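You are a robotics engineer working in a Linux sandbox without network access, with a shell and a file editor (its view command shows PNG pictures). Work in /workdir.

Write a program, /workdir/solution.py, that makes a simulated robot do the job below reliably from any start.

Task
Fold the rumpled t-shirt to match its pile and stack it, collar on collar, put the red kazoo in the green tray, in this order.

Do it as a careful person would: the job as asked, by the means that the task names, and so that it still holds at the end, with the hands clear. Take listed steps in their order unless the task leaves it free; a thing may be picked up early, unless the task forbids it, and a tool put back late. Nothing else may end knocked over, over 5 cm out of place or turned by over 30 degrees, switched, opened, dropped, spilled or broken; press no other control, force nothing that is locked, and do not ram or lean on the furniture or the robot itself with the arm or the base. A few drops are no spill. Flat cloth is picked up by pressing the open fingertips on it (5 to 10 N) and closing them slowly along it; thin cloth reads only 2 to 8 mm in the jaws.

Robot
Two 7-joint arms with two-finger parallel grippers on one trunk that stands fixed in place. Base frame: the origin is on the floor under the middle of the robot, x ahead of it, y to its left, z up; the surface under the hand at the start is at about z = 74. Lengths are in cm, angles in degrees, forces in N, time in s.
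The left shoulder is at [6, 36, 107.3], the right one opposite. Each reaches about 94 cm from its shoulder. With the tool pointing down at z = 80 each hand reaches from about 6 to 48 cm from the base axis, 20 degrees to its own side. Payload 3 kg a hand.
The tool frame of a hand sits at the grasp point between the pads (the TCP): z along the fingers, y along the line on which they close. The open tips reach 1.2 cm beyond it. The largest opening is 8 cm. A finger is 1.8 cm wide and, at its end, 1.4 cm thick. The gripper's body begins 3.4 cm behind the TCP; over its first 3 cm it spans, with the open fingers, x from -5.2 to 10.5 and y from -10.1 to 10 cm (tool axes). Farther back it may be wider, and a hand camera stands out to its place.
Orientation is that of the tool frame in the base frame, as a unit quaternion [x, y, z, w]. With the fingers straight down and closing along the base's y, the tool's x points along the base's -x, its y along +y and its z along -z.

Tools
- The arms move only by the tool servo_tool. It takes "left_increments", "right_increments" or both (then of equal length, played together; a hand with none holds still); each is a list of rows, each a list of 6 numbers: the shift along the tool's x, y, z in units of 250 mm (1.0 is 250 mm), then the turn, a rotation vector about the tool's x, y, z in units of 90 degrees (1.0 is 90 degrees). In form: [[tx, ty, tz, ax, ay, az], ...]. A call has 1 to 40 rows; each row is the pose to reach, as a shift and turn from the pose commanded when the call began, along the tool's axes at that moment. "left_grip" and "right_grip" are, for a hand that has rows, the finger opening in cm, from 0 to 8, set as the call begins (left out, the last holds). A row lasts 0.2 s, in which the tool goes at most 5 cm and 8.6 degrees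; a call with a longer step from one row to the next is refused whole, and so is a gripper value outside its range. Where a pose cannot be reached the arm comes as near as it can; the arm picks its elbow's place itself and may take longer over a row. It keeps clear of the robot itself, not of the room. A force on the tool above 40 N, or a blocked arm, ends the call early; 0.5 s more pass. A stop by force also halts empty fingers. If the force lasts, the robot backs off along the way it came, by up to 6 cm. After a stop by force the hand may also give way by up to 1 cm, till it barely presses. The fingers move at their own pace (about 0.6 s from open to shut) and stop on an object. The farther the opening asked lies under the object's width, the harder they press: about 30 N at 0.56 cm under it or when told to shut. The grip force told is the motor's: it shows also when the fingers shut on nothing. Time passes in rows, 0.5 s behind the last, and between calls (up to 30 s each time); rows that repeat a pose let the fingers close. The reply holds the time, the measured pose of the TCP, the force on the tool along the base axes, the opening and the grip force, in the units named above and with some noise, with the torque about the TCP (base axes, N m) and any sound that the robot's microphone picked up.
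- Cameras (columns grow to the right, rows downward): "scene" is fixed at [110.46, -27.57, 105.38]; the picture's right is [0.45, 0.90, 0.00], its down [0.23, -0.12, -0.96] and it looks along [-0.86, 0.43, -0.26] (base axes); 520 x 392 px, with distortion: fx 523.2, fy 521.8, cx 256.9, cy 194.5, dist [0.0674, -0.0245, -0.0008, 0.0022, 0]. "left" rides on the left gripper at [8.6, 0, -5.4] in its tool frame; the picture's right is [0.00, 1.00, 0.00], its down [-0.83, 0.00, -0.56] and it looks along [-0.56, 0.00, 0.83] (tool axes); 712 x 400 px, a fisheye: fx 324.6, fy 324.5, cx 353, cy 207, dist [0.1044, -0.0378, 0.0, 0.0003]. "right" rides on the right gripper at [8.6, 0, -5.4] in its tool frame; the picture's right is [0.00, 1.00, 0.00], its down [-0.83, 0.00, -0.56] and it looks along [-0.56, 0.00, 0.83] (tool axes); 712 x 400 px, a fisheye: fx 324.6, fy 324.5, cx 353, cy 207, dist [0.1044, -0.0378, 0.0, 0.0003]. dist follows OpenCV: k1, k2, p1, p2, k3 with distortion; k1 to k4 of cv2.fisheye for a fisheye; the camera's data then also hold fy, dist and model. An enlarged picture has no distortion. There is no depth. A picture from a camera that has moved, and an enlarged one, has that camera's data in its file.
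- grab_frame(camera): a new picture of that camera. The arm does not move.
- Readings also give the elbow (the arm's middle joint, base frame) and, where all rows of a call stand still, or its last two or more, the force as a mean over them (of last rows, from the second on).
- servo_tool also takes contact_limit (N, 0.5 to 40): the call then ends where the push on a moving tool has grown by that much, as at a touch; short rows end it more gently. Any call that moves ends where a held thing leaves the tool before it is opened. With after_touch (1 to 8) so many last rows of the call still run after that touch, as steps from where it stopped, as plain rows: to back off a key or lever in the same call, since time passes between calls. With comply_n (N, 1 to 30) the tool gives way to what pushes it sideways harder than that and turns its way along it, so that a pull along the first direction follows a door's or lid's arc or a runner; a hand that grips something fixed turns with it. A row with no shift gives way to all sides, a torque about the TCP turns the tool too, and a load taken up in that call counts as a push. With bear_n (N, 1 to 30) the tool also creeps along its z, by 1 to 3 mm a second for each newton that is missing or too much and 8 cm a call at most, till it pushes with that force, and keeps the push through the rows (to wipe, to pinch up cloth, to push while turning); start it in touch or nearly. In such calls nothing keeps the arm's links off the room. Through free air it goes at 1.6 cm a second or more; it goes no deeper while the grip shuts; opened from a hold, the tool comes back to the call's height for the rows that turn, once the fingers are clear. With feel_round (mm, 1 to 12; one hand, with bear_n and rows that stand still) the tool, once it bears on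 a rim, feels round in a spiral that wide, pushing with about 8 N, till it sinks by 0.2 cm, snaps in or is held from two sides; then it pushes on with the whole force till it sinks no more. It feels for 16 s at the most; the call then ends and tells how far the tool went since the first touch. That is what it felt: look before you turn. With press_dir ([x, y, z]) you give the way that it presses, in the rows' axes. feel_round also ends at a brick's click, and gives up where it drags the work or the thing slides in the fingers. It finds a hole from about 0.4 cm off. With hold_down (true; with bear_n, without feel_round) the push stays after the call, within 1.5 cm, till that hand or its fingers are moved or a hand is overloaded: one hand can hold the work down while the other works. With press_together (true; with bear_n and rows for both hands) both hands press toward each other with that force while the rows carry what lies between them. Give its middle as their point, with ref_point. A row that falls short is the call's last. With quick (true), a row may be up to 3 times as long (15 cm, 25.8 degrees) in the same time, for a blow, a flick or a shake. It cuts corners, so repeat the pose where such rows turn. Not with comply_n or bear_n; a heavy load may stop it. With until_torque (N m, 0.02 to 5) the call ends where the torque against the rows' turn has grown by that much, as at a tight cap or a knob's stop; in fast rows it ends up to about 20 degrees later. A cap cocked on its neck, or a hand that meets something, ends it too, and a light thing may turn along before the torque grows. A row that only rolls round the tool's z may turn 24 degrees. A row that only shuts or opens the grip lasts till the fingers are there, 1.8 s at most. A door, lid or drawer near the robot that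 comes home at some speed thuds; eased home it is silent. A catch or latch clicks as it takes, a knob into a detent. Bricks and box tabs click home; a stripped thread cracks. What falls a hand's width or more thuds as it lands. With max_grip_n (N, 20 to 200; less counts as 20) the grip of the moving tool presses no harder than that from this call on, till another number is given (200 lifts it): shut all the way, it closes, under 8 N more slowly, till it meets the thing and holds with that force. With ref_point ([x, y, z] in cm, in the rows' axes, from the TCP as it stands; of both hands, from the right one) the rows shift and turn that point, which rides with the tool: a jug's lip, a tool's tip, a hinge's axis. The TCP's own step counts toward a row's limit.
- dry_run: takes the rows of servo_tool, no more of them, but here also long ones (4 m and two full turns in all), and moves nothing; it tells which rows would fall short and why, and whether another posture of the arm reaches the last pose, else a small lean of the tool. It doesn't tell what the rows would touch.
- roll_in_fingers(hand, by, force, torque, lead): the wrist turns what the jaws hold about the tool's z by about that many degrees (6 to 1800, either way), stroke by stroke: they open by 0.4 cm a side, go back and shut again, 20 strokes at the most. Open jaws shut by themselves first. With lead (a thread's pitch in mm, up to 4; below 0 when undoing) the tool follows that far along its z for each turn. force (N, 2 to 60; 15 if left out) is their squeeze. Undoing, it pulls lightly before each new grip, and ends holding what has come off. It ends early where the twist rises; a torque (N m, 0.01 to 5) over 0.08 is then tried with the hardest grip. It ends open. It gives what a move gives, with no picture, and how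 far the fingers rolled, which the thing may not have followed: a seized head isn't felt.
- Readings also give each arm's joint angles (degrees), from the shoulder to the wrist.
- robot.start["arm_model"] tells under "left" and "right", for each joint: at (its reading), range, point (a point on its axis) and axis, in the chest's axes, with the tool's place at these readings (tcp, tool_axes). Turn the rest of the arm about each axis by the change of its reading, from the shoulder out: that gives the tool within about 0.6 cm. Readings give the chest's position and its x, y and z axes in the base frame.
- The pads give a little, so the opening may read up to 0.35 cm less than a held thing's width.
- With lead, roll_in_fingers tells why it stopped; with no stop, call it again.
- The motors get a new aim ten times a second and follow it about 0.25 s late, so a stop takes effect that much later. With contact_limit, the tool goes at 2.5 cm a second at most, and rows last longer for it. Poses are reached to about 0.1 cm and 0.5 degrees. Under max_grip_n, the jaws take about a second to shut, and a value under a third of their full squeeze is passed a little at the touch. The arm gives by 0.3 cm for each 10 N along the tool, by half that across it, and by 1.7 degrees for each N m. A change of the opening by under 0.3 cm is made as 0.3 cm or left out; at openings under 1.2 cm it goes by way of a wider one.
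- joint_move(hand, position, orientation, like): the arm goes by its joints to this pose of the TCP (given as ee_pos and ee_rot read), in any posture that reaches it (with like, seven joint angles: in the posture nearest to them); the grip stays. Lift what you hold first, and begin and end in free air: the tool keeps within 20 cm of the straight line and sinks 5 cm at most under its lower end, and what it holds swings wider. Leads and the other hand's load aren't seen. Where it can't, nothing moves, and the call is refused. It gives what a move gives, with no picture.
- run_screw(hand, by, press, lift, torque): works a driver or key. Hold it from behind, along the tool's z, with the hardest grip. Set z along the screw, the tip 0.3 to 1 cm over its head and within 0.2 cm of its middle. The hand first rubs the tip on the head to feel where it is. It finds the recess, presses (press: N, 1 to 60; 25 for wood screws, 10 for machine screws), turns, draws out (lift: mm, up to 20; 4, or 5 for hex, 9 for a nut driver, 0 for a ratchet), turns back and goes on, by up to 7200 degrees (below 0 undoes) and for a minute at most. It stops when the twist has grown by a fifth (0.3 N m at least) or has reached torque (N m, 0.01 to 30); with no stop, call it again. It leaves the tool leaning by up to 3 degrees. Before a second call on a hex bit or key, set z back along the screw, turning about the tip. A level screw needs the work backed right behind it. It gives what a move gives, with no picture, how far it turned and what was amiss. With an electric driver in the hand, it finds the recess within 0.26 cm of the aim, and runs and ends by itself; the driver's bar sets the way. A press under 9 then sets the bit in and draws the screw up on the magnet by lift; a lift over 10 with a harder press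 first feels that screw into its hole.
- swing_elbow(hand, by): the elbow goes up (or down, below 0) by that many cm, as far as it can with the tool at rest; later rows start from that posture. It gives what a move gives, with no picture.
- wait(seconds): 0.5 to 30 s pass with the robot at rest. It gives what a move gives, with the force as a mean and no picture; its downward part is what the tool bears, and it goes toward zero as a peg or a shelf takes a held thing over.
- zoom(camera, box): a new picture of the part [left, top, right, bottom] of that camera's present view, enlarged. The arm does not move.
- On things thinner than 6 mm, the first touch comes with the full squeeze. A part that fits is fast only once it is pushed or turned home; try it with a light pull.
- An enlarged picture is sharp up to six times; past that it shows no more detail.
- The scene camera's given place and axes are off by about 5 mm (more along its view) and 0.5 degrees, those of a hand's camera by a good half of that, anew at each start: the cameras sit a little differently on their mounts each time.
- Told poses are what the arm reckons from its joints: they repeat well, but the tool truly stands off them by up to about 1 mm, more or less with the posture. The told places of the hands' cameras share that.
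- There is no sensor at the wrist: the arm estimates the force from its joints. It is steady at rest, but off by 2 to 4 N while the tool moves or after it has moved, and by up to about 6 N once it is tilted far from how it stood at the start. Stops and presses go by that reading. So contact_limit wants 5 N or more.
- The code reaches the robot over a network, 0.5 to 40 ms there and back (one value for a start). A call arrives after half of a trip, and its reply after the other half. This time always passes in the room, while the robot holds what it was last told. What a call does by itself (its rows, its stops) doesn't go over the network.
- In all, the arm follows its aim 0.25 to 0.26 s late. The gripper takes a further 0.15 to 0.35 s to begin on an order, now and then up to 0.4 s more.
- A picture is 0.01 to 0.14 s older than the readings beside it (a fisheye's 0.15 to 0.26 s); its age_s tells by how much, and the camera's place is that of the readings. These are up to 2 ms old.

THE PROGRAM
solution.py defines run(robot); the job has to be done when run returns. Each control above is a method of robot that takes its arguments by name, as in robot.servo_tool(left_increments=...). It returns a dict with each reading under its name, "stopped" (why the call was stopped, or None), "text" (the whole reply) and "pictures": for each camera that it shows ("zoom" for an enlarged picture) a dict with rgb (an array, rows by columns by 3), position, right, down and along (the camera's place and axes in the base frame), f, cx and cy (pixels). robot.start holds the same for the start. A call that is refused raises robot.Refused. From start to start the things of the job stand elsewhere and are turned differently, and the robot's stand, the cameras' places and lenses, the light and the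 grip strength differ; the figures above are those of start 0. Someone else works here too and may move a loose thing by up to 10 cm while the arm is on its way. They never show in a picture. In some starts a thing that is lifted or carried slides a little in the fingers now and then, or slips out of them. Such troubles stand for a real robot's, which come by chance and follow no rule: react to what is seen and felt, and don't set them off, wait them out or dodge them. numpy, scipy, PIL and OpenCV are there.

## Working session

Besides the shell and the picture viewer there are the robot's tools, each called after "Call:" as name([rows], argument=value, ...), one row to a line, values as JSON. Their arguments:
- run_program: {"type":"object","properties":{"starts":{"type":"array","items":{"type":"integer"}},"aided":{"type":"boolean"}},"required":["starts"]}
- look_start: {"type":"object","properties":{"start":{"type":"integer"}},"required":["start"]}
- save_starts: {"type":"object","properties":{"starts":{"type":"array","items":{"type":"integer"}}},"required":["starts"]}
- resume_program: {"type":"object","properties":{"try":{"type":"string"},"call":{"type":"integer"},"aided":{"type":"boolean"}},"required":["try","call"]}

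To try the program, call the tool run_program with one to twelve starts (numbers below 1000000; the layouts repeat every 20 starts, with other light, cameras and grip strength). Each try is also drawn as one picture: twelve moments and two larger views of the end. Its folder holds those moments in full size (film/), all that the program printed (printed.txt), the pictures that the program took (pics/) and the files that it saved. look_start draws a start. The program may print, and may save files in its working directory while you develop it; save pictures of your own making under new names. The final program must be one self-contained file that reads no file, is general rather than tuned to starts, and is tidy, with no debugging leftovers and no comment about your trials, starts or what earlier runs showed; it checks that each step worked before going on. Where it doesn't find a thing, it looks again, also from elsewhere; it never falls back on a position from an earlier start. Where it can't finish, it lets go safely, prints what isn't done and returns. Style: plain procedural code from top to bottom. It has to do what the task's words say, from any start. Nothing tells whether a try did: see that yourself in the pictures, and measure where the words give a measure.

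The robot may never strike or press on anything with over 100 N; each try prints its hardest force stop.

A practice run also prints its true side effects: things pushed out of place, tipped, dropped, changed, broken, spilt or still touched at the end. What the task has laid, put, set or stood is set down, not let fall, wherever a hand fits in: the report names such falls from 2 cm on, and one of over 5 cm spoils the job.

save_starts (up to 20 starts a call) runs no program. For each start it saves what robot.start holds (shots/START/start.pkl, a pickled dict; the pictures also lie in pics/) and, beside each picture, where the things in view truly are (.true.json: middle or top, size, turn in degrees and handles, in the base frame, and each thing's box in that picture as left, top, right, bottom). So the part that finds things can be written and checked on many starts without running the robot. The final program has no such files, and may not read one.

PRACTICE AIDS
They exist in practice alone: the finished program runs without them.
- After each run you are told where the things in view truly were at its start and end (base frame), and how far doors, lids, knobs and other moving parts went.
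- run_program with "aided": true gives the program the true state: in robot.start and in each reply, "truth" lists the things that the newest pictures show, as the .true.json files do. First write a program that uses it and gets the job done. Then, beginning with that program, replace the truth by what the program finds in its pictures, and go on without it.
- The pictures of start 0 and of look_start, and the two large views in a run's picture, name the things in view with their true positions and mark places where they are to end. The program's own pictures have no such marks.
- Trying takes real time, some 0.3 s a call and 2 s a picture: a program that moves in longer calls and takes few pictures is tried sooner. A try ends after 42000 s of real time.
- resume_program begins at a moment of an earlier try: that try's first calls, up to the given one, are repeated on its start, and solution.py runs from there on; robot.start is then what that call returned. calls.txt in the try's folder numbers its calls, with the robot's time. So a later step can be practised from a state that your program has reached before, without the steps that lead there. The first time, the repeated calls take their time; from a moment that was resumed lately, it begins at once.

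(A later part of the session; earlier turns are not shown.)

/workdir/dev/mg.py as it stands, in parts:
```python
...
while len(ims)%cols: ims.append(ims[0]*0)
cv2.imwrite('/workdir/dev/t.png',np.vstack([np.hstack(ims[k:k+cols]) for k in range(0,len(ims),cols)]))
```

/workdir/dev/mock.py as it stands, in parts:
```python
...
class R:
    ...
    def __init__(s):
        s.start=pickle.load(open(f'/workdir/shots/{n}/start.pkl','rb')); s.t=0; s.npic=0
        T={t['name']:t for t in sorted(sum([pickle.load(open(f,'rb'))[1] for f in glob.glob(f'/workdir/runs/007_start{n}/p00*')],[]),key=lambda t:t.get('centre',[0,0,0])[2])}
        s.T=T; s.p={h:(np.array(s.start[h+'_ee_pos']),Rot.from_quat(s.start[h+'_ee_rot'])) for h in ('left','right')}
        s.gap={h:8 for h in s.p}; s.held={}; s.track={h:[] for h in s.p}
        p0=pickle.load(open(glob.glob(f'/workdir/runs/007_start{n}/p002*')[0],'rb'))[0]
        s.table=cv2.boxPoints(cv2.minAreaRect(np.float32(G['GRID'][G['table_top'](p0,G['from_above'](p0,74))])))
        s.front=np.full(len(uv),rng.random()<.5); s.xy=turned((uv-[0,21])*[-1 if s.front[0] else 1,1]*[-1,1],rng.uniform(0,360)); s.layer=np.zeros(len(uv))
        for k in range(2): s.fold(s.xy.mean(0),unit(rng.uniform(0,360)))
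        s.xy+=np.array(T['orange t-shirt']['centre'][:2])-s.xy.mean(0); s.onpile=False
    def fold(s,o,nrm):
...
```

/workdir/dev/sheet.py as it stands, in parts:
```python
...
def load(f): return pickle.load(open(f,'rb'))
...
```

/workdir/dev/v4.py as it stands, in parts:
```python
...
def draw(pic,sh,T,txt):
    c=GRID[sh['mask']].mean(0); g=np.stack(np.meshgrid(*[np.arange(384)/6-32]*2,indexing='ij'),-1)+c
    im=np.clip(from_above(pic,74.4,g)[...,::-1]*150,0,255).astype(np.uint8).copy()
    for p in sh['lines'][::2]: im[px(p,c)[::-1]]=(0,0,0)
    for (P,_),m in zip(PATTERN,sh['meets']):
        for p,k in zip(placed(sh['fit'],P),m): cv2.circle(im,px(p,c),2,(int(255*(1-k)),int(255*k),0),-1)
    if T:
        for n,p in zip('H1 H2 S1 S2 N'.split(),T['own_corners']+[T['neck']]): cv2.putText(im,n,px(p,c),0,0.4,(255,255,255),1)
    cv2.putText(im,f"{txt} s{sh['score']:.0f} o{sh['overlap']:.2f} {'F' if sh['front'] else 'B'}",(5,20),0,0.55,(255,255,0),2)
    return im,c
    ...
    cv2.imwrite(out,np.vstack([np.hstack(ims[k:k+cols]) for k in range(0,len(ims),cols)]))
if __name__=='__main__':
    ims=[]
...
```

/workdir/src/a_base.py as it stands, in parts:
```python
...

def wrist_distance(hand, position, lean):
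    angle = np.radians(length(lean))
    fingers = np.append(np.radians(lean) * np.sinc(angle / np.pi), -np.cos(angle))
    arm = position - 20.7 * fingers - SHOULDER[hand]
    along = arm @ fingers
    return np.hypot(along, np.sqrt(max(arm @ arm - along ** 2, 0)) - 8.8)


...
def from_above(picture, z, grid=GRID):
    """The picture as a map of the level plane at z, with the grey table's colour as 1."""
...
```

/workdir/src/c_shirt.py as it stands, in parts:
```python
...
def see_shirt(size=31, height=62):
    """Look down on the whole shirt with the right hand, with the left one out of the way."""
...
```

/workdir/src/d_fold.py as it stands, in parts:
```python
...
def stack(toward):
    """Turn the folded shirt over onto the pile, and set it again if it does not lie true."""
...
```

```bash
cd /workdir; cat > dev/sheet2.py <<'EOF'
"""usage: sheet2.py run starts [filter] [cols] : top views of every picture, with truth marks"""
import pickle,glob,numpy as np,cv2,sys,os
exec(open('/workdir/src/a_base.py').read())
def grid(ims,cols,out='/workdir/dev/t.png'):
    h=max(i.shape[0] for i in ims); w=max(i.shape[1] for i in ims)
    ims=[np.pad(i,((0,h-i.shape[0]),(0,w-i.shape[1]),(0,0))) for i in ims]
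    while len(ims)%cols: ims.append(np.zeros_like(ims[0]))
    cv2.imwrite(out,np.vstack([np.hstack(ims[k:k+cols]) for k in range(0,len(ims),cols)]))
def top(f,size=256,half=32,z=74.5):
    pic,T,H=pickle.load(open(f,'rb')); T=[t for t in T or [] if t['name']=='orange t-shirt']
    if T: c=np.array(T[0]['centre'][:2]); z=max(z,T[0]['centre'][2])
    else:
        a=np.array(pic['along']); c=(pic['position']+a*(74-pic['position'][2])/a[2])[:2]
    k=size/2/half; g=c+half-np.stack(np.meshgrid(*[np.arange(size)/k]*2,indexing='ij'),-1)
    im=np.clip(from_above(pic,z,g)[...,::-1]*150,0,255).astype(np.uint8).copy()
    if T:
        for n,p in zip('HhSsN',T[0]['own_corners']+[T[0]['neck']]):
            q=((c+half-p[:2])*k)[::-1].astype(int); cv2.putText(im,n,(int(q[0])-4,int(q[1])+4),0,0.35,(255,255,255),1)
    cv2.putText(im,f.split('start')[1].replace('.pkl','')[:22],(3,12),0,0.42,(255,255,0),1)
    return im
if __name__=='__main__':
    run=sys.argv[1]; flt=(sys.argv[3] if len(sys.argv)>3 else 'see_shirt,stack').split(','); cols=int(sys.argv[4]) if len(sys.argv)>4 else 0
    size=int(sys.argv[5]) if len(sys.argv)>5 else 200; half=float(sys.argv[6]) if len(sys.argv)>6 else 32
    rows=[[top(f,size,half) for f in sorted(glob.glob(f'/workdir/runs/{run}_start{s}/p*.pkl')) if any(x in f.split('/')[-1] for x in flt)] for s in sys.argv[2].split(',')]
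    if cols: grid(sum(rows,[]),cols)
    else:
        n=max(map(len,rows)); grid(sum([r+[np.zeros((size,size,3),np.uint8)]*(n-len(r)) for r in rows],[]),n)
EOF
for s in 0 1 2 3 4 5 6 7 8 9 10 11; do echo "== $s"; grep -v '^\[' runs/008_start$s/log.txt | grep -v -e "^{" -e "^  side" -e "^  carry" -e "^  on pile" | cut -c1-200; done; python3 dev/sheet2.py 008 0,3,7 see_shirt,stack 6 250
```

```text
== 0
  flat? [99.   1.6 99.  99. ] overlap 0.21 front False score 28 missing 583 out 0
  flat? [99.   1.3 99.  99. ] overlap 0.22 front False score 31 missing 587 out 0
  flat? [99.   0.  99.   1.4] overlap 0.38 front False score 54 missing 485 out 36
  flat? [ 0.4  0.8 99.   1. ] overlap 0.75 front True score 127 missing 165 out 0
  flat? [1.2 2.5 1.7 2.3] overlap 0.92 front False score 129 missing 0 out 0
  first crease [9.9 9.5] wanted [8.6 9.7] moved [-0.4  0.4]
  strip [49.3 11.6] -75.5 41.9 [[-8.9, -9.2, -9.3, -9.3, -9.4, -9.4, -9.2, -9.1, -9.1, -9.8, -10.3, -10.6], [8.6, 8.9, 9.0, 9.3, 9.4, 9.5, 9.7, 9.8, 9.9, 9.8, 9.8, 9.7]]
  half variant 0 {'right': array([ 58.00798518, -22.29101726])}
  packet [ 57.1 -19.1] 23.1 19.9 -75.0 fill 0.95
end
== 1
  flat? [ 3.7 99.   1.2 99. ] overlap 0.28 front False score 33 missing 395 out 0
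  flat? [ 1.4  0.4 99.   4.7] overlap 0.72 front True score 120 missing 185 out 0
  flat? [1.2 1.2 1.3 2.4] overlap 0.93 front False score 140 missing 0 out 0
  first crease [11.1  9.5] wanted [8.6 9.7] moved [0.3 0.7]
  strip [55.4  4.1] -82.0 43.0 [[-9.2, -9.2, -9.2, -8.9, -8.7, -8.6, -8.7, -8.9, -9.3, -9.8, -9.9, -9.7], [8.5, 8.7, 9.0, 9.2, 9.3, 9.3, 9.3, 9.4, 9.4, 9.4, 9.5, 9.3]]
  half variant 1 {'right': array([ 60.59040321, -32.57121458])}
  packet [ 59.5 -29.4] 19.2 19.7 -79.6 fill 0.93
FOLD FAILED
end
== 2
  flat? [ 8.7 99.   0.5 99. ] overlap 0.26 front False score 30 missing 481 out 0
  flat? [99.   2.6 99.   5.3] overlap 0.34 front False score 50 missing 483 out 73
  flat? [ 2.2 99.   0.9  0.7] overlap 0.50 front False score 72 missing 354 out 36
  flat? [1.1 2.3 1.2 5.4] overlap 0.89 front True score 106 missing 10 out 0
  flat? [ 0.7  4.8  0.6 10.1] overlap 0.86 front False score 109 missing 0 out 6
FAILED the shirt could not be spread flat
end
== 3
  flat? [99.   0.7 99.  99. ] overlap 0.19 front False score 26 missing 620 out 26
  flat? [ 1.3 99.   0.5 99. ] overlap 0.52 front False score 64 missing 219 out 0
  flat? [99.   0.4  1.5  0.9] overlap 0.67 front False score 100 missing 237 out 0
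  flat? [1.1 0.1 2.5 3.8] overlap 0.94 front False score 144 missing 0 out 0
  first crease [8.5 8.9] wanted [8.6 9.7] moved [-0.7 -0.2]
  strip [ 46.4 -21.4] 77.8 41.8 [[-8.8, -9.0, -9.3, -9.3, -9.2, -9.2, -9.1, -8.9, -9.1, -9.3, -9.6, -9.7], [9.2, 9.0, 9.0, 9.0, 9.1, 9.1, 9.1, 9.2, 9.2, 9.4, 9.5, 9.5]]
  half variant 0 {'right': array([53.67518812, 12.18016167])}
  packet [52.8  8.4] 22.7 19.0 76.5 fill 0.96
end
== 4
  flat? [99.   3.8 99.  99. ] overlap 0.26 front False score 32 missing 566 out 0
  flat? [ 3.4  1.9 10.5 99. ] overlap 0.42 front False score 59 missing 390 out 0
  flat? [99.  99.   1.1  0.6] overlap 0.34 front False score 53 missing 586 out 0
  flat? [ 1.6  5.5  0.7 99. ] overlap 0.39 front False score 53 missing 410 out 0
  flat? [99.   0.5  0.1  0.6] overlap 0.66 front False score 95 missing 256 out 0
FAILED the shirt could not be spread flat
end
== 5
  flat? [99.   3.5 99.  99. ] overlap 0.26 front False score 33 missing 568 out 0
  flat? [0.6 4.1 0.4 0.5] overlap 0.66 front False score 91 missing 217 out 0
  flat? [0.9 1.1 0.9 2. ] overlap 0.93 front False score 137 missing 1 out 0
  first crease [9.2 8.7] wanted [8.7 9.8] moved [-0.4 -0.6]
  strip [ 55.2 -33.1] 97.6 41.6 [[-8.7, -9.4, -9.8, -10.0, -10.1, -10.0, -9.8, -9.4, -9.9, -10.2, -10.1, -9.8], [9.2, 9.5, 9.6, 9.7, 9.7, 9.8, 9.8, 9.8, 9.9, 10.0, 10.0, 10.1]]
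  half variant 0 {'right': array([50.62736729,  0.9296503 ])}
  packet [51.4 -2.1] 23.5 20.1 99.2 fill 0.95
end
== 6
  flat? [99.   2.3 99.  99. ] overlap 0.23 front False score 30 missing 549 out 0
  flat? [ 1.1  2.6  1.5 99. ] overlap 0.57 front False score 77 missing 227 out 36
  flat? [1.9 1.8 5.  0.1] overlap 0.95 front True score 167 missing 0 out 0
  flat? [1.7 1.7 2.6 0.8] overlap 0.93 front False score 133 missing 0 out 0
  first crease [8.8 8.9] wanted [8.7 9.8] moved [-0.7 -0.2]
  strip [50.2 19.3] -76.7 41.7 [[-8.2, -9.0, -9.6, -10.4, -10.2, -9.0, -8.9, -9.2, -9.6, -9.9, -10.0, -9.8], [8.9, 9.1, 9.3, 9.4, 9.5, 9.6, 9.6, 9.5, 9.6, 9.7, 9.8, 9.9]]
  half variant 0 {'right': array([ 58.00711907, -13.68705985])}
  packet [57.  -8.8] 25.8 19.8 -76.6 fill 0.89
end
== 7
  flat? [99.   1.8 99.  99. ] overlap 0.22 front False score 29 missing 573 out 0
  flat? [ 1.3  0.3  1.2 99. ] overlap 0.54 front False score 77 missing 250 out 47
  flat? [0.8 3.3 1.  0.5] overlap 0.94 front True score 163 missing 0 out 0
  flat? [1.3 1.8 0.2 1.5] overlap 0.92 front False score 136 missing 0 out 0
  first crease [10.2 11.1] wanted [8.6 9.7] moved [-0.4  0.6]
  strip [46.2  8.8] -75.9 41.2 [[-8.7, -9.1, -9.4, -9.5, -9.6, -9.7, -9.8, -9.7, -9.4, -9.5, -9.6, -9.6], [9.3, 9.5, 9.4, 9.2, 9.3, 9.3, 9.2, 9.1, 9.1, 9.6, 10.1, 10.2]]
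  half variant 1 {'right': array([ 54.28162281, -23.48674781])}
  packet [ 54.3 -22. ] 21.8 19.5 -76.4 fill 0.97
end
== 8
  flat? [99.   3.5 99.  99. ] overlap 0.25 front False score 32 missing 578 out 0
  flat? [ 2.4  0.6 99.  99. ] overlap 0.51 front False score 68 missing 315 out 0
  flat? [99.   2.9  4.7  1.6] overlap 0.72 front False score 88 missing 136 out 12
  flat? [99.   3.1  4.5  1.6] overlap 0.72 front False score 86 missing 141 out 13
  flat? [99.   2.7  4.8  1.7] overlap 0.72 front False score 87 missing 138 out 12
FAILED the shirt could not be spread flat
Traceback (most recent call last):
  File "solution.py", line 1208, in run
    try: _run(Spy(robot))
         ~~~~^^^^^^^^^^^^
  File "solution.py", line 1166, in run
    put_kazoo_in_tray()
    ~~~~~~~~~~~~~~~~~^^
  File "solution.py", line 1146, in put_kazoo_in_tray
    raise Failed("the red kazoo is not in the green tray")
<run_path>.Failed: the red kazoo is not in the green tray

== 9
  flat? [ 4.5 99.   0.7 99. ] overlap 0.29 front False score 32 missing 395 out 0
  flat? [0.5 2.6 1.1 0.6] overlap 0.68 front False score 90 missing 190 out 0
  flat? [0.3 0.8 0.3 1.5] overlap 0.94 front False score 142 missing 1 out 0
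  first crease [11.5  9.4] wanted [8.5 9.6] moved [ 0.2 -0.4]
  strip [ 46.7 -24. ] 81.5 42.5 [[-9.3, -9.5, -9.8, -9.9, -9.9, -9.8, -9.8, -9.5, -9.4, -9.5, -9.6, -9.5], [9.6, 9.7, 9.8, 9.8, 9.8, 9.6, 9.4, 9.4, 9.5, 9.6, 9.9, 9.6]]
  half variant 0 {'left': array([52.07751753, 12.09485551])}
FOLD FAILED
Traceback (most recent call last):
  File "solution.py", line 1208, in run
    try: _run(Spy(robot))
         ~~~~^^^^^^^^^^^^
  File "solution.py", line 1166, in run
    put_kazoo_in_tray()
    ~~~~~~~~~~~~~~~~~^^
  File "solution.py", line 1146, in put_kazoo_in_tray
    raise Failed("the red kazoo is not in the green tray")
<run_path>.Failed: the red kazoo is not in the green tray

== 10
  flat? [99.  4. 99. 99.] overlap 0.26 front False score 31 missing 552 out 0
  flat? [ 2.   1.2  1.  99. ] overlap 0.56 front False score 81 missing 258 out 0
  flat? [1.5 2.5 0.8 0.3] overlap 0.95 front True score 171 missing 0 out 0
  flat? [2.6 3.1 1.1 2.3] overlap 0.92 front False score 135 missing 0 out 0
  first crease [9.  8.4] wanted [8.6 9.7] moved [-0.7 -0.3]
  strip [46.6 10.3] -78.2 42.2 [[-8.7, -8.8, -9.0, -9.2, -9.3, -9.4, -9.3, -9.2, -9.2, -9.4, -9.6, -9.3], [8.6, 8.8, 9.3, 9.5, 9.5, 9.2, 8.9, 8.8, 9.2, 9.5, 9.7, 9.6]]
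  half variant 1 {'right': array([ 53.89252191, -24.43441848])}
  packet [ 53.7 -23. ] 20.3 18.9 -78.5 fill 0.97
end
== 11
  flat? [99.   1.9 99.  99. ] overlap 0.22 front False score 29 missing 567 out 0
  flat? [ 0.8  1.1  1.8 99. ] overlap 0.59 front False score 91 missing 243 out 0
  flat? [99.   3.1 99.  99. ] overlap 0.17 front False score 36 missing 662 out 0
  flat? [99.   2.2 99.  99. ] overlap 0.17 front False score 37 missing 655 out 0
  flat? [99.   3.1 99.  99. ] overlap 0.17 front False score 37 missing 659 out 0
FAILED the shirt could not be spread flat
end
```

View /workdir/dev/t.png

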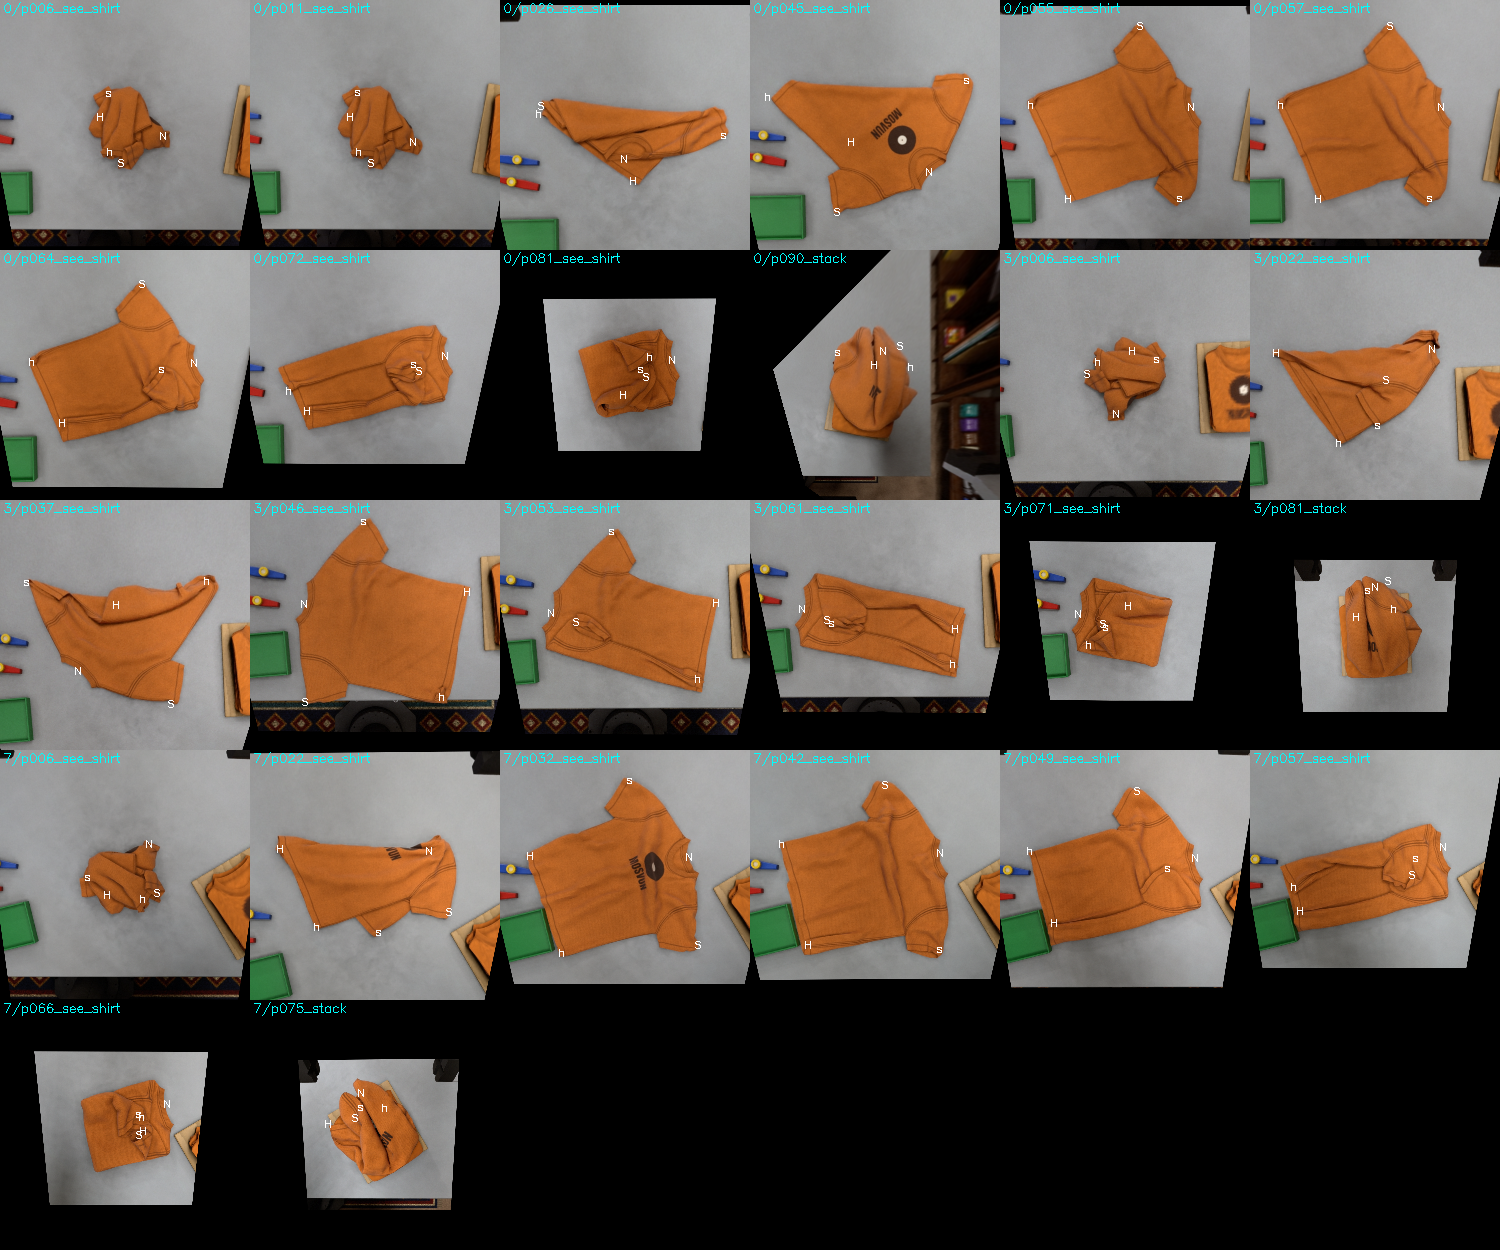

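```bash
cd /workdir; python3 - <<'EOF'
import sys,glob
exec(open('dev/sheet2.py').read().split("if __name__")[0])
ims=[]
for s in (0,3,5,6,1,7,10):
    fs=sorted(glob.glob(f'runs/008_start{s}/p*see_shirt.pkl')); st=sorted(glob.glob(f'runs/008_start{s}/p*stack.pkl'))
    if s==1: fs=fs[:-1]
    ims+= [top(fs[-2],300,24),top(fs[-1],300,17),top(st[0],300,20) if st else np.zeros((300,300,3),np.uint8)]
grid(ims[:12]+ims[12:],6)
EOF
```

```text
(no output)
```

View /workdir/dev/t.png

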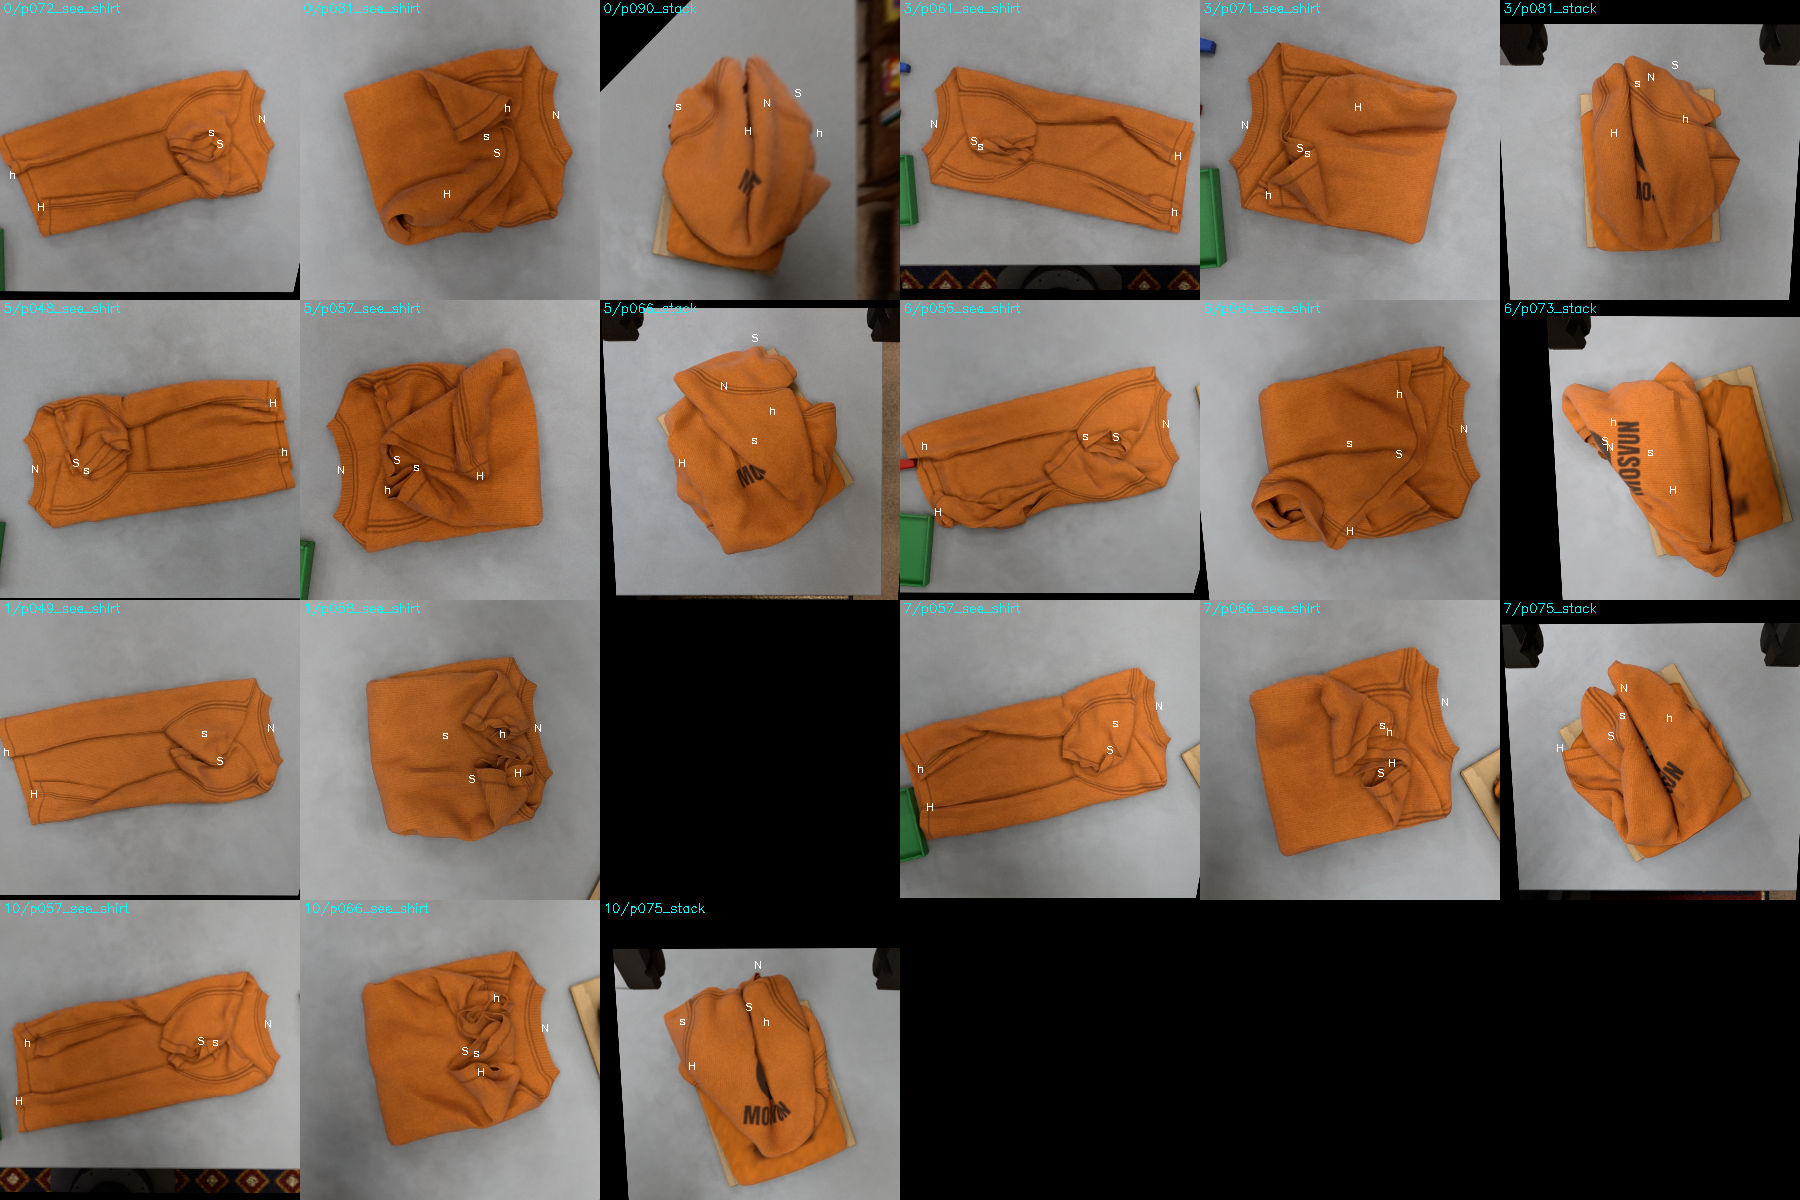

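View /workdir/runs/008_start7/film.png

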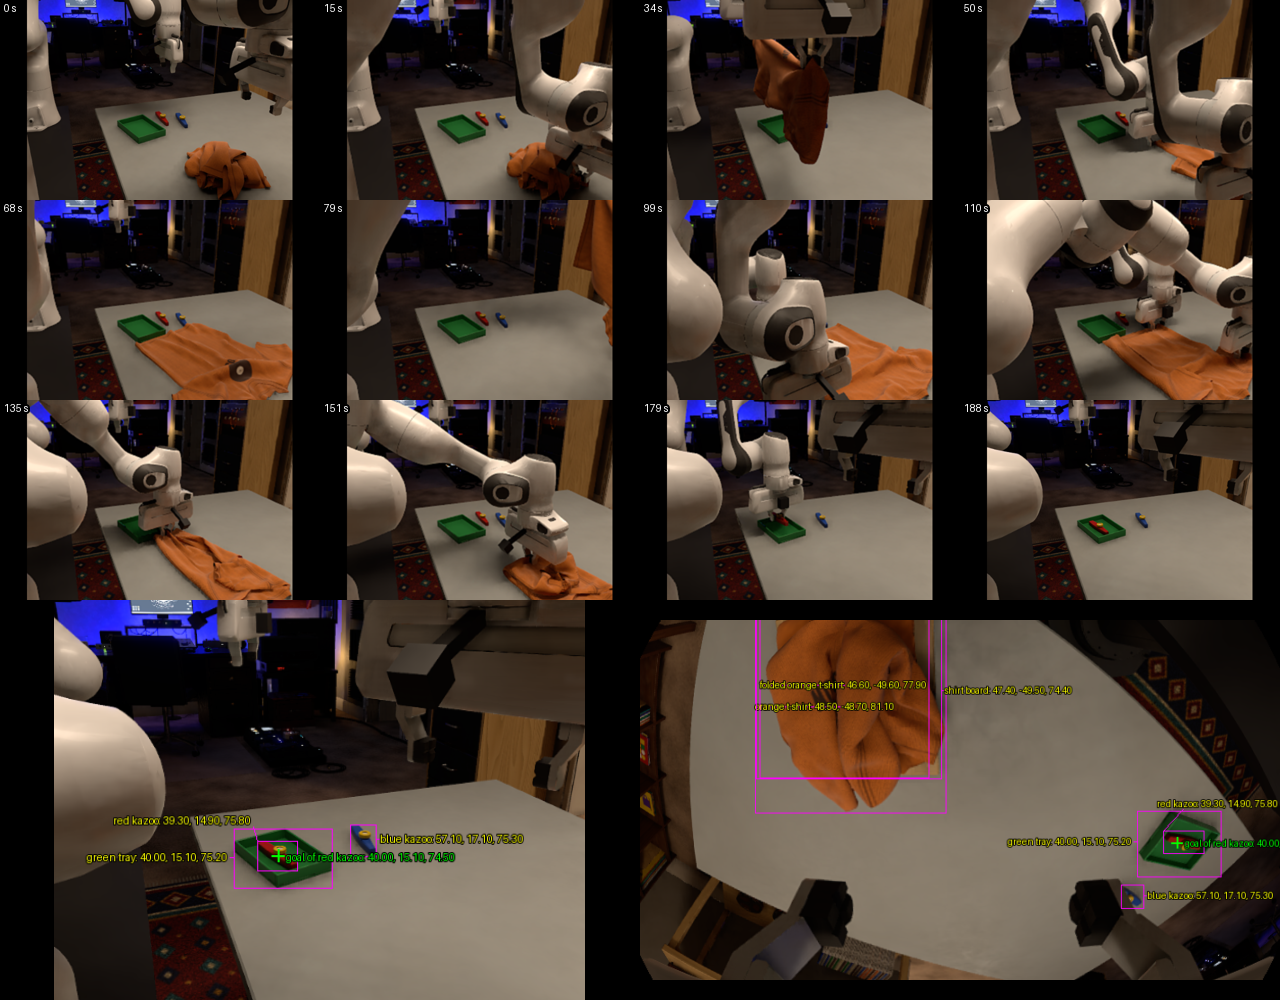

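```bash
cd /workdir; which gcc g++ cc clang tcc rustc go; python3 -c "import numba" 2>&1 | tail -1; python3 -c "import mujoco" 2>&1 | tail -1; nproc; grep '^\[' runs/008_start5/log.txt | cut -c1-230 | grep -v PIC | awk '{print}' | head -70
```

```text
ModuleNotFoundError: No module named 'numba'
2
[1] t1.8 n6 real8 cpu0.0 survey l[40.0, 38.0, 107.9] e[-0.0, -0.0, -0.1] F[-0.6, -0.4, 0.8] g8.0/0.0 r[52.9, -15.0, 127.8] e[-0.1, -0.0, -0.0] F[-0.4, -1.3, -1.9] g8.0/0.0  
[3] t4.3 n8 real10 cpu0.4 look<find_pile r[54.0, -55.3, 103.2] e[-0.0, -0.0, -0.0] F[0.3, -0.5, 1.1] g8.0/0.1  
[5] t7.2 n9 real11 cpu0.5 see_shirt<spread l[40.0, 38.0, 108.0] e[-0.0, 0.0, -0.0] F[-0.9, -2.4, 0.2] g8.0/0.1 r[55.3, -13.0, 128.0] e[-0.1, 0.0, -0.0] F[-0.5, 1.3, 0.1] g8.0/0.1  
[8] t11.1 n12 real72 cpu0.0 pinch<hang_and_spread<spread r[47.7, -24.0, 75.6] e[0.1, 0.0, 0.3] F[-1.2, -0.4, 7.8] g3.97/0.1  
[9] t17.4 n5 real431 cpu0.0 pinch<hang_and_spread<spread r[47.6, -24.1, 76.7] e[-0.0, -0.0, -0.1] F[0.1, -0.8, 0.3] g0.46/13.3  
[10] t24.5 n29 real280 cpu0.0 hang_and_spread<spread r[63.7, -26.7, 82.0] e[-0.0, 0.1, 0.0] F[0.3, 1.3, -1.0] g0.4/11.3  
[11] t26.4 n7 real79 cpu0.0 hang_and_spread<spread l[41.5, 0.6, 103.8] e[-0.0, -0.0, -0.0] F[-0.9, 0.0, 1.3] g8.0/0.0  
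[14] t29.0 n9 real90 cpu0.0 pinch<hang_and_spread<spread l[35.2, -0.5, 75.5] e[0.1, -0.1, 0.2] F[-1.0, -0.9, 6.8] g4.01/0.0  
[15] t32.1 n5 real134 cpu0.0 pinch<hang_and_spread<spread l[35.1, -0.4, 76.8] e[-0.0, -0.0, 0.0] F[0.2, -0.5, -1.4] g0.34/44.1  
[16] t35.3 n12 real137 cpu0.2 lay_out<hang_and_spread<spread l[32.0, 12.3, 109.9] e[-0.1, -0.1, -0.1] F[-0.2, -1.4, 0.4] g0.32/44.2 r[32.0, -25.4, 110.0] e[-0.0, 0.1, -0.0] F[-0.6, 0.3, -2.4] g0.4/10.8  
[17] t37.8 n15 real94 cpu0.0 lay_out<hang_and_spread<spread l[32.0, 16.0, 109.9] e[-0.0, -3.4, -0.1] F[0.6, -3.3, 0.7] g0.32/44.2 r[32.0, -29.2, 110.0] e[-0.0, 3.4, -0.0] F[0.7, 3.2, -1.3] g0.4/10.8 ["stopped in row 10 (left hand)
[18] t41.9 n14 real161 cpu0.0 lay_out<hang_and_spread<spread l[70.8, 14.7, 76.7] e[-0.2, -0.0, -0.1] F[-0.9, -0.6, 1.4] g0.32/44.0 r[70.9, -27.9, 76.8] e[-0.1, -0.0, -0.0] F[-0.5, 0.1, -0.5] g0.4/11.0  
[19] t43.9 n5 real68 cpu0.0 let_go<lay_out<hang_and_spread l[73.8, 14.6, 81.7] e[-0.2, -0.0, -0.1] F[-1.0, -0.2, 0.2] g3.53/0.0 r[74.0, -28.0, 81.8] e[-0.0, -0.1, 0.0] F[-1.2, 0.7, -1.8] g3.5/0.1  
[20] t46.3 n9 real11 cpu0.0 see_shirt<spread l[40.1, 38.1, 108.0] e[0.1, 0.1, 0.0] F[-0.4, -3.0, 1.1] g7.96/0.0 r[54.5, -6.8, 128.2] e[0.1, -0.3, 0.1] F[-0.7, -0.1, 0.0] g7.96/0.2  
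[23] t50.6 n14 real37 cpu0.0 pinch<spread_by_side<spread l[71.0, 15.3, 75.6] e[-0.0, -0.1, 0.2] F[-3.0, 1.4, 8.6] g3.95/0.0 r[43.2, 3.9, 75.5] e[-0.0, 0.0, 0.2] F[0.0, -1.4, 1.5] g3.95/0.3  
[24] t51.4 n1 real25 cpu0.0 pinch<spread_by_side<spread l[71.0, 15.3, 75.6] e[-0.0, -0.1, 0.2] F[-2.8, 1.5, 8.5] g3.95/0.0 r[43.2, 4.0, 75.5] e[-0.0, 0.0, 0.4] F[-0.1, -2.0, 4.5] g3.97/0.7  
[25] t53.5 n5 real79 cpu0.0 pinch<spread_by_side<spread l[70.8, 15.3, 76.7] e[-0.1, -0.0, -0.1] F[-1.9, -1.8, 0.8] g0.34/43.9 r[43.2, 3.9, 76.7] e[-0.0, -0.0, 0.1] F[0.8, -0.2, -0.9] g0.29/43.9  
[26] t58.1 n16 real161 cpu0.1 lay_out<spread_by_side<spread l[68.8, 12.6, 124.2] e[0.0, -0.1, -0.1] F[-1.4, -2.0, 1.1] g0.32/43.8 r[80.6, -13.9, 124.3] e[0.0, -0.1, -0.0] F[0.6, -1.1, -2.1] g0.29/44.1  
[27] t60.9 n10 real84 cpu0.0 lay_out<spread_by_side<spread l[67.2, 16.4, 124.3] e[0.2, -0.4, -0.0] F[-0.3, -3.5, -1.2] g0.32/44.1 r[82.3, -17.6, 124.2] e[-0.2, 0.3, -0.1] F[-2.5, 1.7, -1.9] g0.29/44.2 ["stopped in row 10 (left han
[28] t65.6 n17 real168 cpu0.0 lay_out<spread_by_side<spread l[29.7, -2.9, 76.4] e[0.2, 0.3, -0.3] F[-1.8, -0.1, 0.3] g0.32/43.2 r[42.6, -32.8, 77.0] e[0.1, -0.5, 0.2] F[-0.5, -0.1, -0.4] g0.29/43.5  
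[29] t67.5 n5 real66 cpu0.0 let_go<lay_out<spread_by_side l[27.0, -4.1, 81.5] e[0.1, 0.0, 0.0] F[-0.9, -0.7, -0.8] g3.53/0.0 r[39.8, -34.1, 81.9] e[-0.1, -0.1, -0.1] F[0.7, -0.2, -0.7] g3.48/0.1  
[30] t70.0 n9 real12 cpu0.0 see_shirt<spread l[40.0, 38.0, 108.0] e[-0.0, -0.1, 0.0] F[-2.0, -3.0, 0.9] g7.96/0.0 r[54.6, -8.7, 128.1] e[-0.1, 0.1, 0.0] F[-1.0, -0.4, -0.2] g7.94/0.0  
[32] t71.4 n4 real5 cpu0.1 see_shirt<spread l[40.0, 37.9, 108.0] e[-0.0, -0.1, 0.0] F[-0.5, -1.7, 0.9] g7.96/0.1 r[54.9, -13.6, 128.0] e[-0.0, 0.0, 0.0] F[0.0, 0.8, 1.0] g7.94/0.0  
[35] t75.5 n13 real39 cpu0.0 pinch<fold_side<fold_sides l[30.1, -4.6, 75.5] e[0.0, -0.0, 0.2] F[-0.8, -0.6, 5.0] g3.25/0.0 r[41.5, -33.3, 75.6] e[0.0, 0.0, 0.2] F[-1.3, -0.7, 6.5] g3.17/0.2  
[36] t81.8 n5 real202 cpu0.0 pinch<fold_side<fold_sides l[30.1, -4.6, 76.8] e[0.1, -0.0, -0.0] F[-2.0, -0.2, 0.3] g0.42/8.9 r[41.5, -33.4, 76.8] e[-0.0, -0.0, -0.0] F[-0.3, -0.3, -1.4] g0.29/43.7  
[37] t84.8 n12 real100 cpu0.0 fold_side<fold_sides l[50.6, -1.2, 76.8] e[0.0, 0.0, 0.1] F[-1.6, -0.8, 1.5] g0.42/9.1 r[49.0, -32.1, 76.7] e[-0.0, 0.0, 0.0] F[0.3, -0.3, -0.4] g0.29/44.2  
[38] t86.7 n5 real60 cpu0.0 let_go<fold_side<fold_sides l[53.6, -0.7, 81.8] e[0.0, 0.0, 0.1] F[2.0, -1.4, -1.0] g2.41/0.2 r[52.0, -31.6, 81.6] e[0.0, -0.0, -0.1] F[0.0, 0.1, -2.1] g2.38/0.0  
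[39] t89.1 n9 real21 cpu0.0 see_shirt<fold_sides l[39.9, 38.0, 108.1] e[-0.1, -0.0, 0.1] F[-0.8, -1.6, 0.0] g7.96/0.0 r[56.8, -13.6, 123.8] e[-0.1, 0.0, 0.0] F[0.0, -1.7, 0.4] g8.0/0.1  
[42] t92.6 n13 real31 cpu0.0 pinch<fold_side<fold_sides l[72.6, 0.2, 75.4] e[0.0, -0.1, 0.2] F[0.9, 0.8, 2.6] g3.17/0.0 r[67.3, -29.3, 75.5] e[0.1, -0.0, 0.2] F[-1.2, 1.7, 4.1] g3.21/0.6  
[43] t93.3 n1 real20 cpu0.0 pinch<fold_side<fold_sides l[72.6, 0.2, 75.4] e[0.0, -0.1, 0.3] F[0.0, 1.2, 4.7] g3.17/0.1 r[67.3, -29.3, 75.5] e[0.1, -0.0, 0.3] F[-2.2, 1.2, 6.1] g3.23/0.0  
[44] t99.7 n5 real198 cpu0.0 pinch<fold_side<fold_sides l[72.5, 0.2, 76.7] e[-0.0, -0.0, 0.0] F[0.6, -2.5, -1.2] g0.32/5.3 r[67.2, -29.3, 76.7] e[-0.0, -0.0, -0.0] F[-0.4, 0.9, -0.3] g0.23/43.8  
[45] t103.0 n14 real96 cpu0.0 fold_side<fold_sides l[49.6, -1.9, 76.8] e[0.0, 0.0, 0.1] F[0.1, -0.7, 0.7] g0.34/6.1 r[60.4, -30.0, 76.8] e[-0.0, -0.0, 0.1] F[-0.3, -0.1, 0.0] g0.23/43.9  
[46] t109.3 n5 real178 cpu0.0 let_go<fold_side<fold_sides l[46.6, -2.3, 81.7] e[0.0, -0.0, 0.0] F[-0.1, -1.4, 0.7] g2.43/0.0 r[57.4, -30.3, 81.6] e[-0.0, -0.1, -0.1] F[-1.3, 0.7, -1.3] g2.43/0.0  
[47] t111.5 n8 real9 cpu0.0 see_shirt<fold_in_half l[40.0, 38.0, 108.1] e[-0.0, -0.0, 0.1] F[-1.0, -1.1, 1.2] g8.0/0.1 r[58.0, -12.9, 124.1] e[-0.1, 0.0, -0.1] F[0.7, 0.2, 0.0] g8.0/0.1  
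[50] t114.6 n12 real28 cpu0.0 pinch<fold_in_half r[55.0, -31.8, 75.7] e[0.1, -0.0, 0.3] F[-2.0, -0.1, 7.9] g3.99/0.1  
[51] t116.5 n5 real56 cpu0.0 pinch<fold_in_half r[55.0, -31.7, 76.9] e[-0.0, -0.0, -0.0] F[-1.5, 0.7, -0.8] g0.32/44.0  
[52] t119.8 n14 real114 cpu0.0 fold_in_half r[50.6, 0.9, 77.4] e[-0.0, -0.0, -0.0] F[-1.1, -1.2, -0.2] g0.32/44.5  
[53] t121.8 n5 real62 cpu0.0 let_go<fold_in_half r[50.3, 3.9, 82.4] e[0.0, 0.0, -0.0] F[0.7, -0.3, -1.7] g3.02/0.1  
[54] t124.1 n9 real14 cpu0.0 look<stack r[53.9, -52.7, 103.3] e[-0.2, 0.0, 0.1] F[-0.2, -0.3, 0.0] g8.0/0.0  
[56] t126.7 n9 real7 cpu0.3 see_shirt<stack l[40.0, 38.0, 108.1] e[-0.0, -0.0, 0.1] F[-1.2, -0.7, 1.3] g8.0/0.1 r[57.1, -3.0, 109.8] e[-0.0, 0.1, 0.0] F[-0.4, 0.2, -0.2] g8.0/0.0  
[59] t129.5 n10 real32 cpu0.0 pinch<carry_to_pile<stack r[53.1, -11.9, 76.8] e[0.0, -0.0, 0.0] F[0.1, -0.4, -0.4] g5.0/0.0  
[60] t130.7 n3 real39 cpu0.0 pinch<carry_to_pile<stack r[53.0, -11.9, 75.9] e[-0.0, -0.0, -0.9] F[0.4, -1.2, -0.4] g4.98/0.1  
[61] t133.4 n5 real84 cpu0.0 pinch<carry_to_pile<stack r[53.0, -11.9, 77.3] e[0.0, 0.0, -0.1] F[0.3, 0.1, -1.6] g0.42/43.4  
[62] t142.4 n40 real278 cpu0.0 carry_to_pile<stack r[40.2, -57.8, 82.4] e[-0.1, 0.1, 0.2] F[1.2, 0.3, -1.7] g0.4/44.6  
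[63] t144.3 n4 real44 cpu0.0 let_go<carry_to_pile<stack r[38.9, -58.6, 87.4] e[-0.1, 0.1, 0.1] F[0.6, 0.2, -0.3] g3.5/0.1  
[64] t145.5 n3 real4 cpu0.0 stack r[39.0, -58.6, 97.4] e[-0.0, 0.1, 0.2] F[0.5, -0.2, -1.5] g3.5/0.2  
[65] t148.0 n9 real10 cpu0.0 stack r[53.9, -52.6, 107.3] e[0.0, 0.1, 0.1] F[-0.1, -0.4, -0.4] g8.0/0.1  
[67] t150.0 n4 real5 cpu0.2  r[40.0, -37.9, 108.1] e[0.0, 0.1, 0.1] F[0.2, -0.6, -0.9] g8.0/0.0  
[68] t151.5 n5 real4 cpu0.0 look<find<put_kazoo_in_tray l[45.1, 21.8, 103.2] e[-0.1, -0.1, 0.0] F[-0.3, -1.0, 2.5] g8.0/0.1  
[71] t153.5 n6 real5 cpu0.1 pick_kazoo<put_kazoo_in_tray l[50.3, 20.2, 90.1] e[0.0, -0.0, 0.1] F[-0.4, -2.5, 0.9] g4.6/0.1  
[73] t155.0 n4 real4 cpu0.1 pick_kazoo<put_kazoo_in_tray l[50.3, 19.6, 79.7] e[0.0, -0.0, 0.1] F[-0.1, -1.2, -0.7] g4.6/0.1  
[74] t157.1 n8 real7 cpu0.0 pick_kazoo<put_kazoo_in_tray l[50.4, 19.6, 75.7] e[0.1, -0.0, 0.1] F[0.2, 0.8, 1.6] g4.6/0.0  
[75] t159.4 n2 real10 cpu0.0 pick_kazoo<put_kazoo_in_tray l[50.4, 19.6, 75.7] e[0.0, -0.0, 0.1] F[0.4, 0.2, -0.1] g2.19/16.5  
[76] t160.9 n5 real9 cpu0.0 pick_kazoo<put_kazoo_in_tray l[50.3, 19.7, 87.7] e[-0.0, 0.0, 0.1] F[-1.6, -1.9, -0.8] g2.19/16.5  
[77] t162.9 n7 real9 cpu0.0 set_kazoo_down<put_kazoo_in_tray l[51.0, 12.7, 101.7] e[-0.0, -0.0, 0.1] F[-1.4, -1.4, 0.8] g2.19/16.8  
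[79] t164.9 n7 real9 cpu0.1 set_kazoo_down<put_kazoo_in_tray l[36.5, 19.8, 80.0] e[-0.1, 0.0, 0.0] F[-2.2, -0.4, 0.0] g2.19/16.3  
[80] t167.8 n11 real12 cpu0.0 set_kazoo_down<put_kazoo_in_tray l[36.6, 19.8, 76.2] e[0.0, -0.0, 0.5] F[0.3, -1.8, 2.6] g2.19/16.8 ["stopped in row 11 (left hand): the force on the tool changed by as much as was asked; the commande
[81] t168.9 n1 real4 cpu0.0 set_kazoo_down<put_kazoo_in_tray l[36.6, 19.8, 76.2] e[0.0, -0.0, -0.0] F[0.2, -1.9, 2.7] g4.18/0.1  
[82] t170.5 n5 real4 cpu0.0 set_kazoo_down<put_kazoo_in_tray l[36.5, 19.9, 90.2] e[-0.0, 0.1, -0.0] F[0.0, -1.7, -1.1] g4.18/0.1  
[83] t172.6 n8 real5 cpu0.0 look<find<put_kazoo_in_tray l[41.8, 20.4, 103.2] e[-0.1, 0.0, 0.0] F[1.5, -1.2, -0.6] g7.98/0.1  
[86] t174.0 n3 real3 cpu0.1  l[39.9, 38.0, 107.9] e[-0.1, 0.0, -0.1] F[-0.3, -3.0, -0.2] g7.98/0.1  which: no gcc in (/usr/local/sbin:/usr/local/bin:/usr/sbin:/usr/bin:/sbin:/bin)
which: no g++ in (/usr/local/sbin:/usr/local/bin:/usr/sbin:/usr/bin:/sbin:/bin)
which: no cc in (/usr/local/sbin:/usr/local/bin:/usr/sbin:/usr/bin:/sbin:/bin)
which: no clang in (/usr/local/sbin:/usr/local/bin:/usr/sbin:/usr/bin:/sbin:/bin)
which: no tcc in (/usr/local/sbin:/usr/local/bin:/usr/sbin:/usr/bin:/sbin:/bin)
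which: no rustc in (/usr/local/sbin:/usr/local/bin:/usr/sbin:/usr/bin:/sbin:/bin)
which: no go in (/usr/local/sbin:/usr/local/bin:/usr/sbin:/usr/bin:/sbin:/bin)
```

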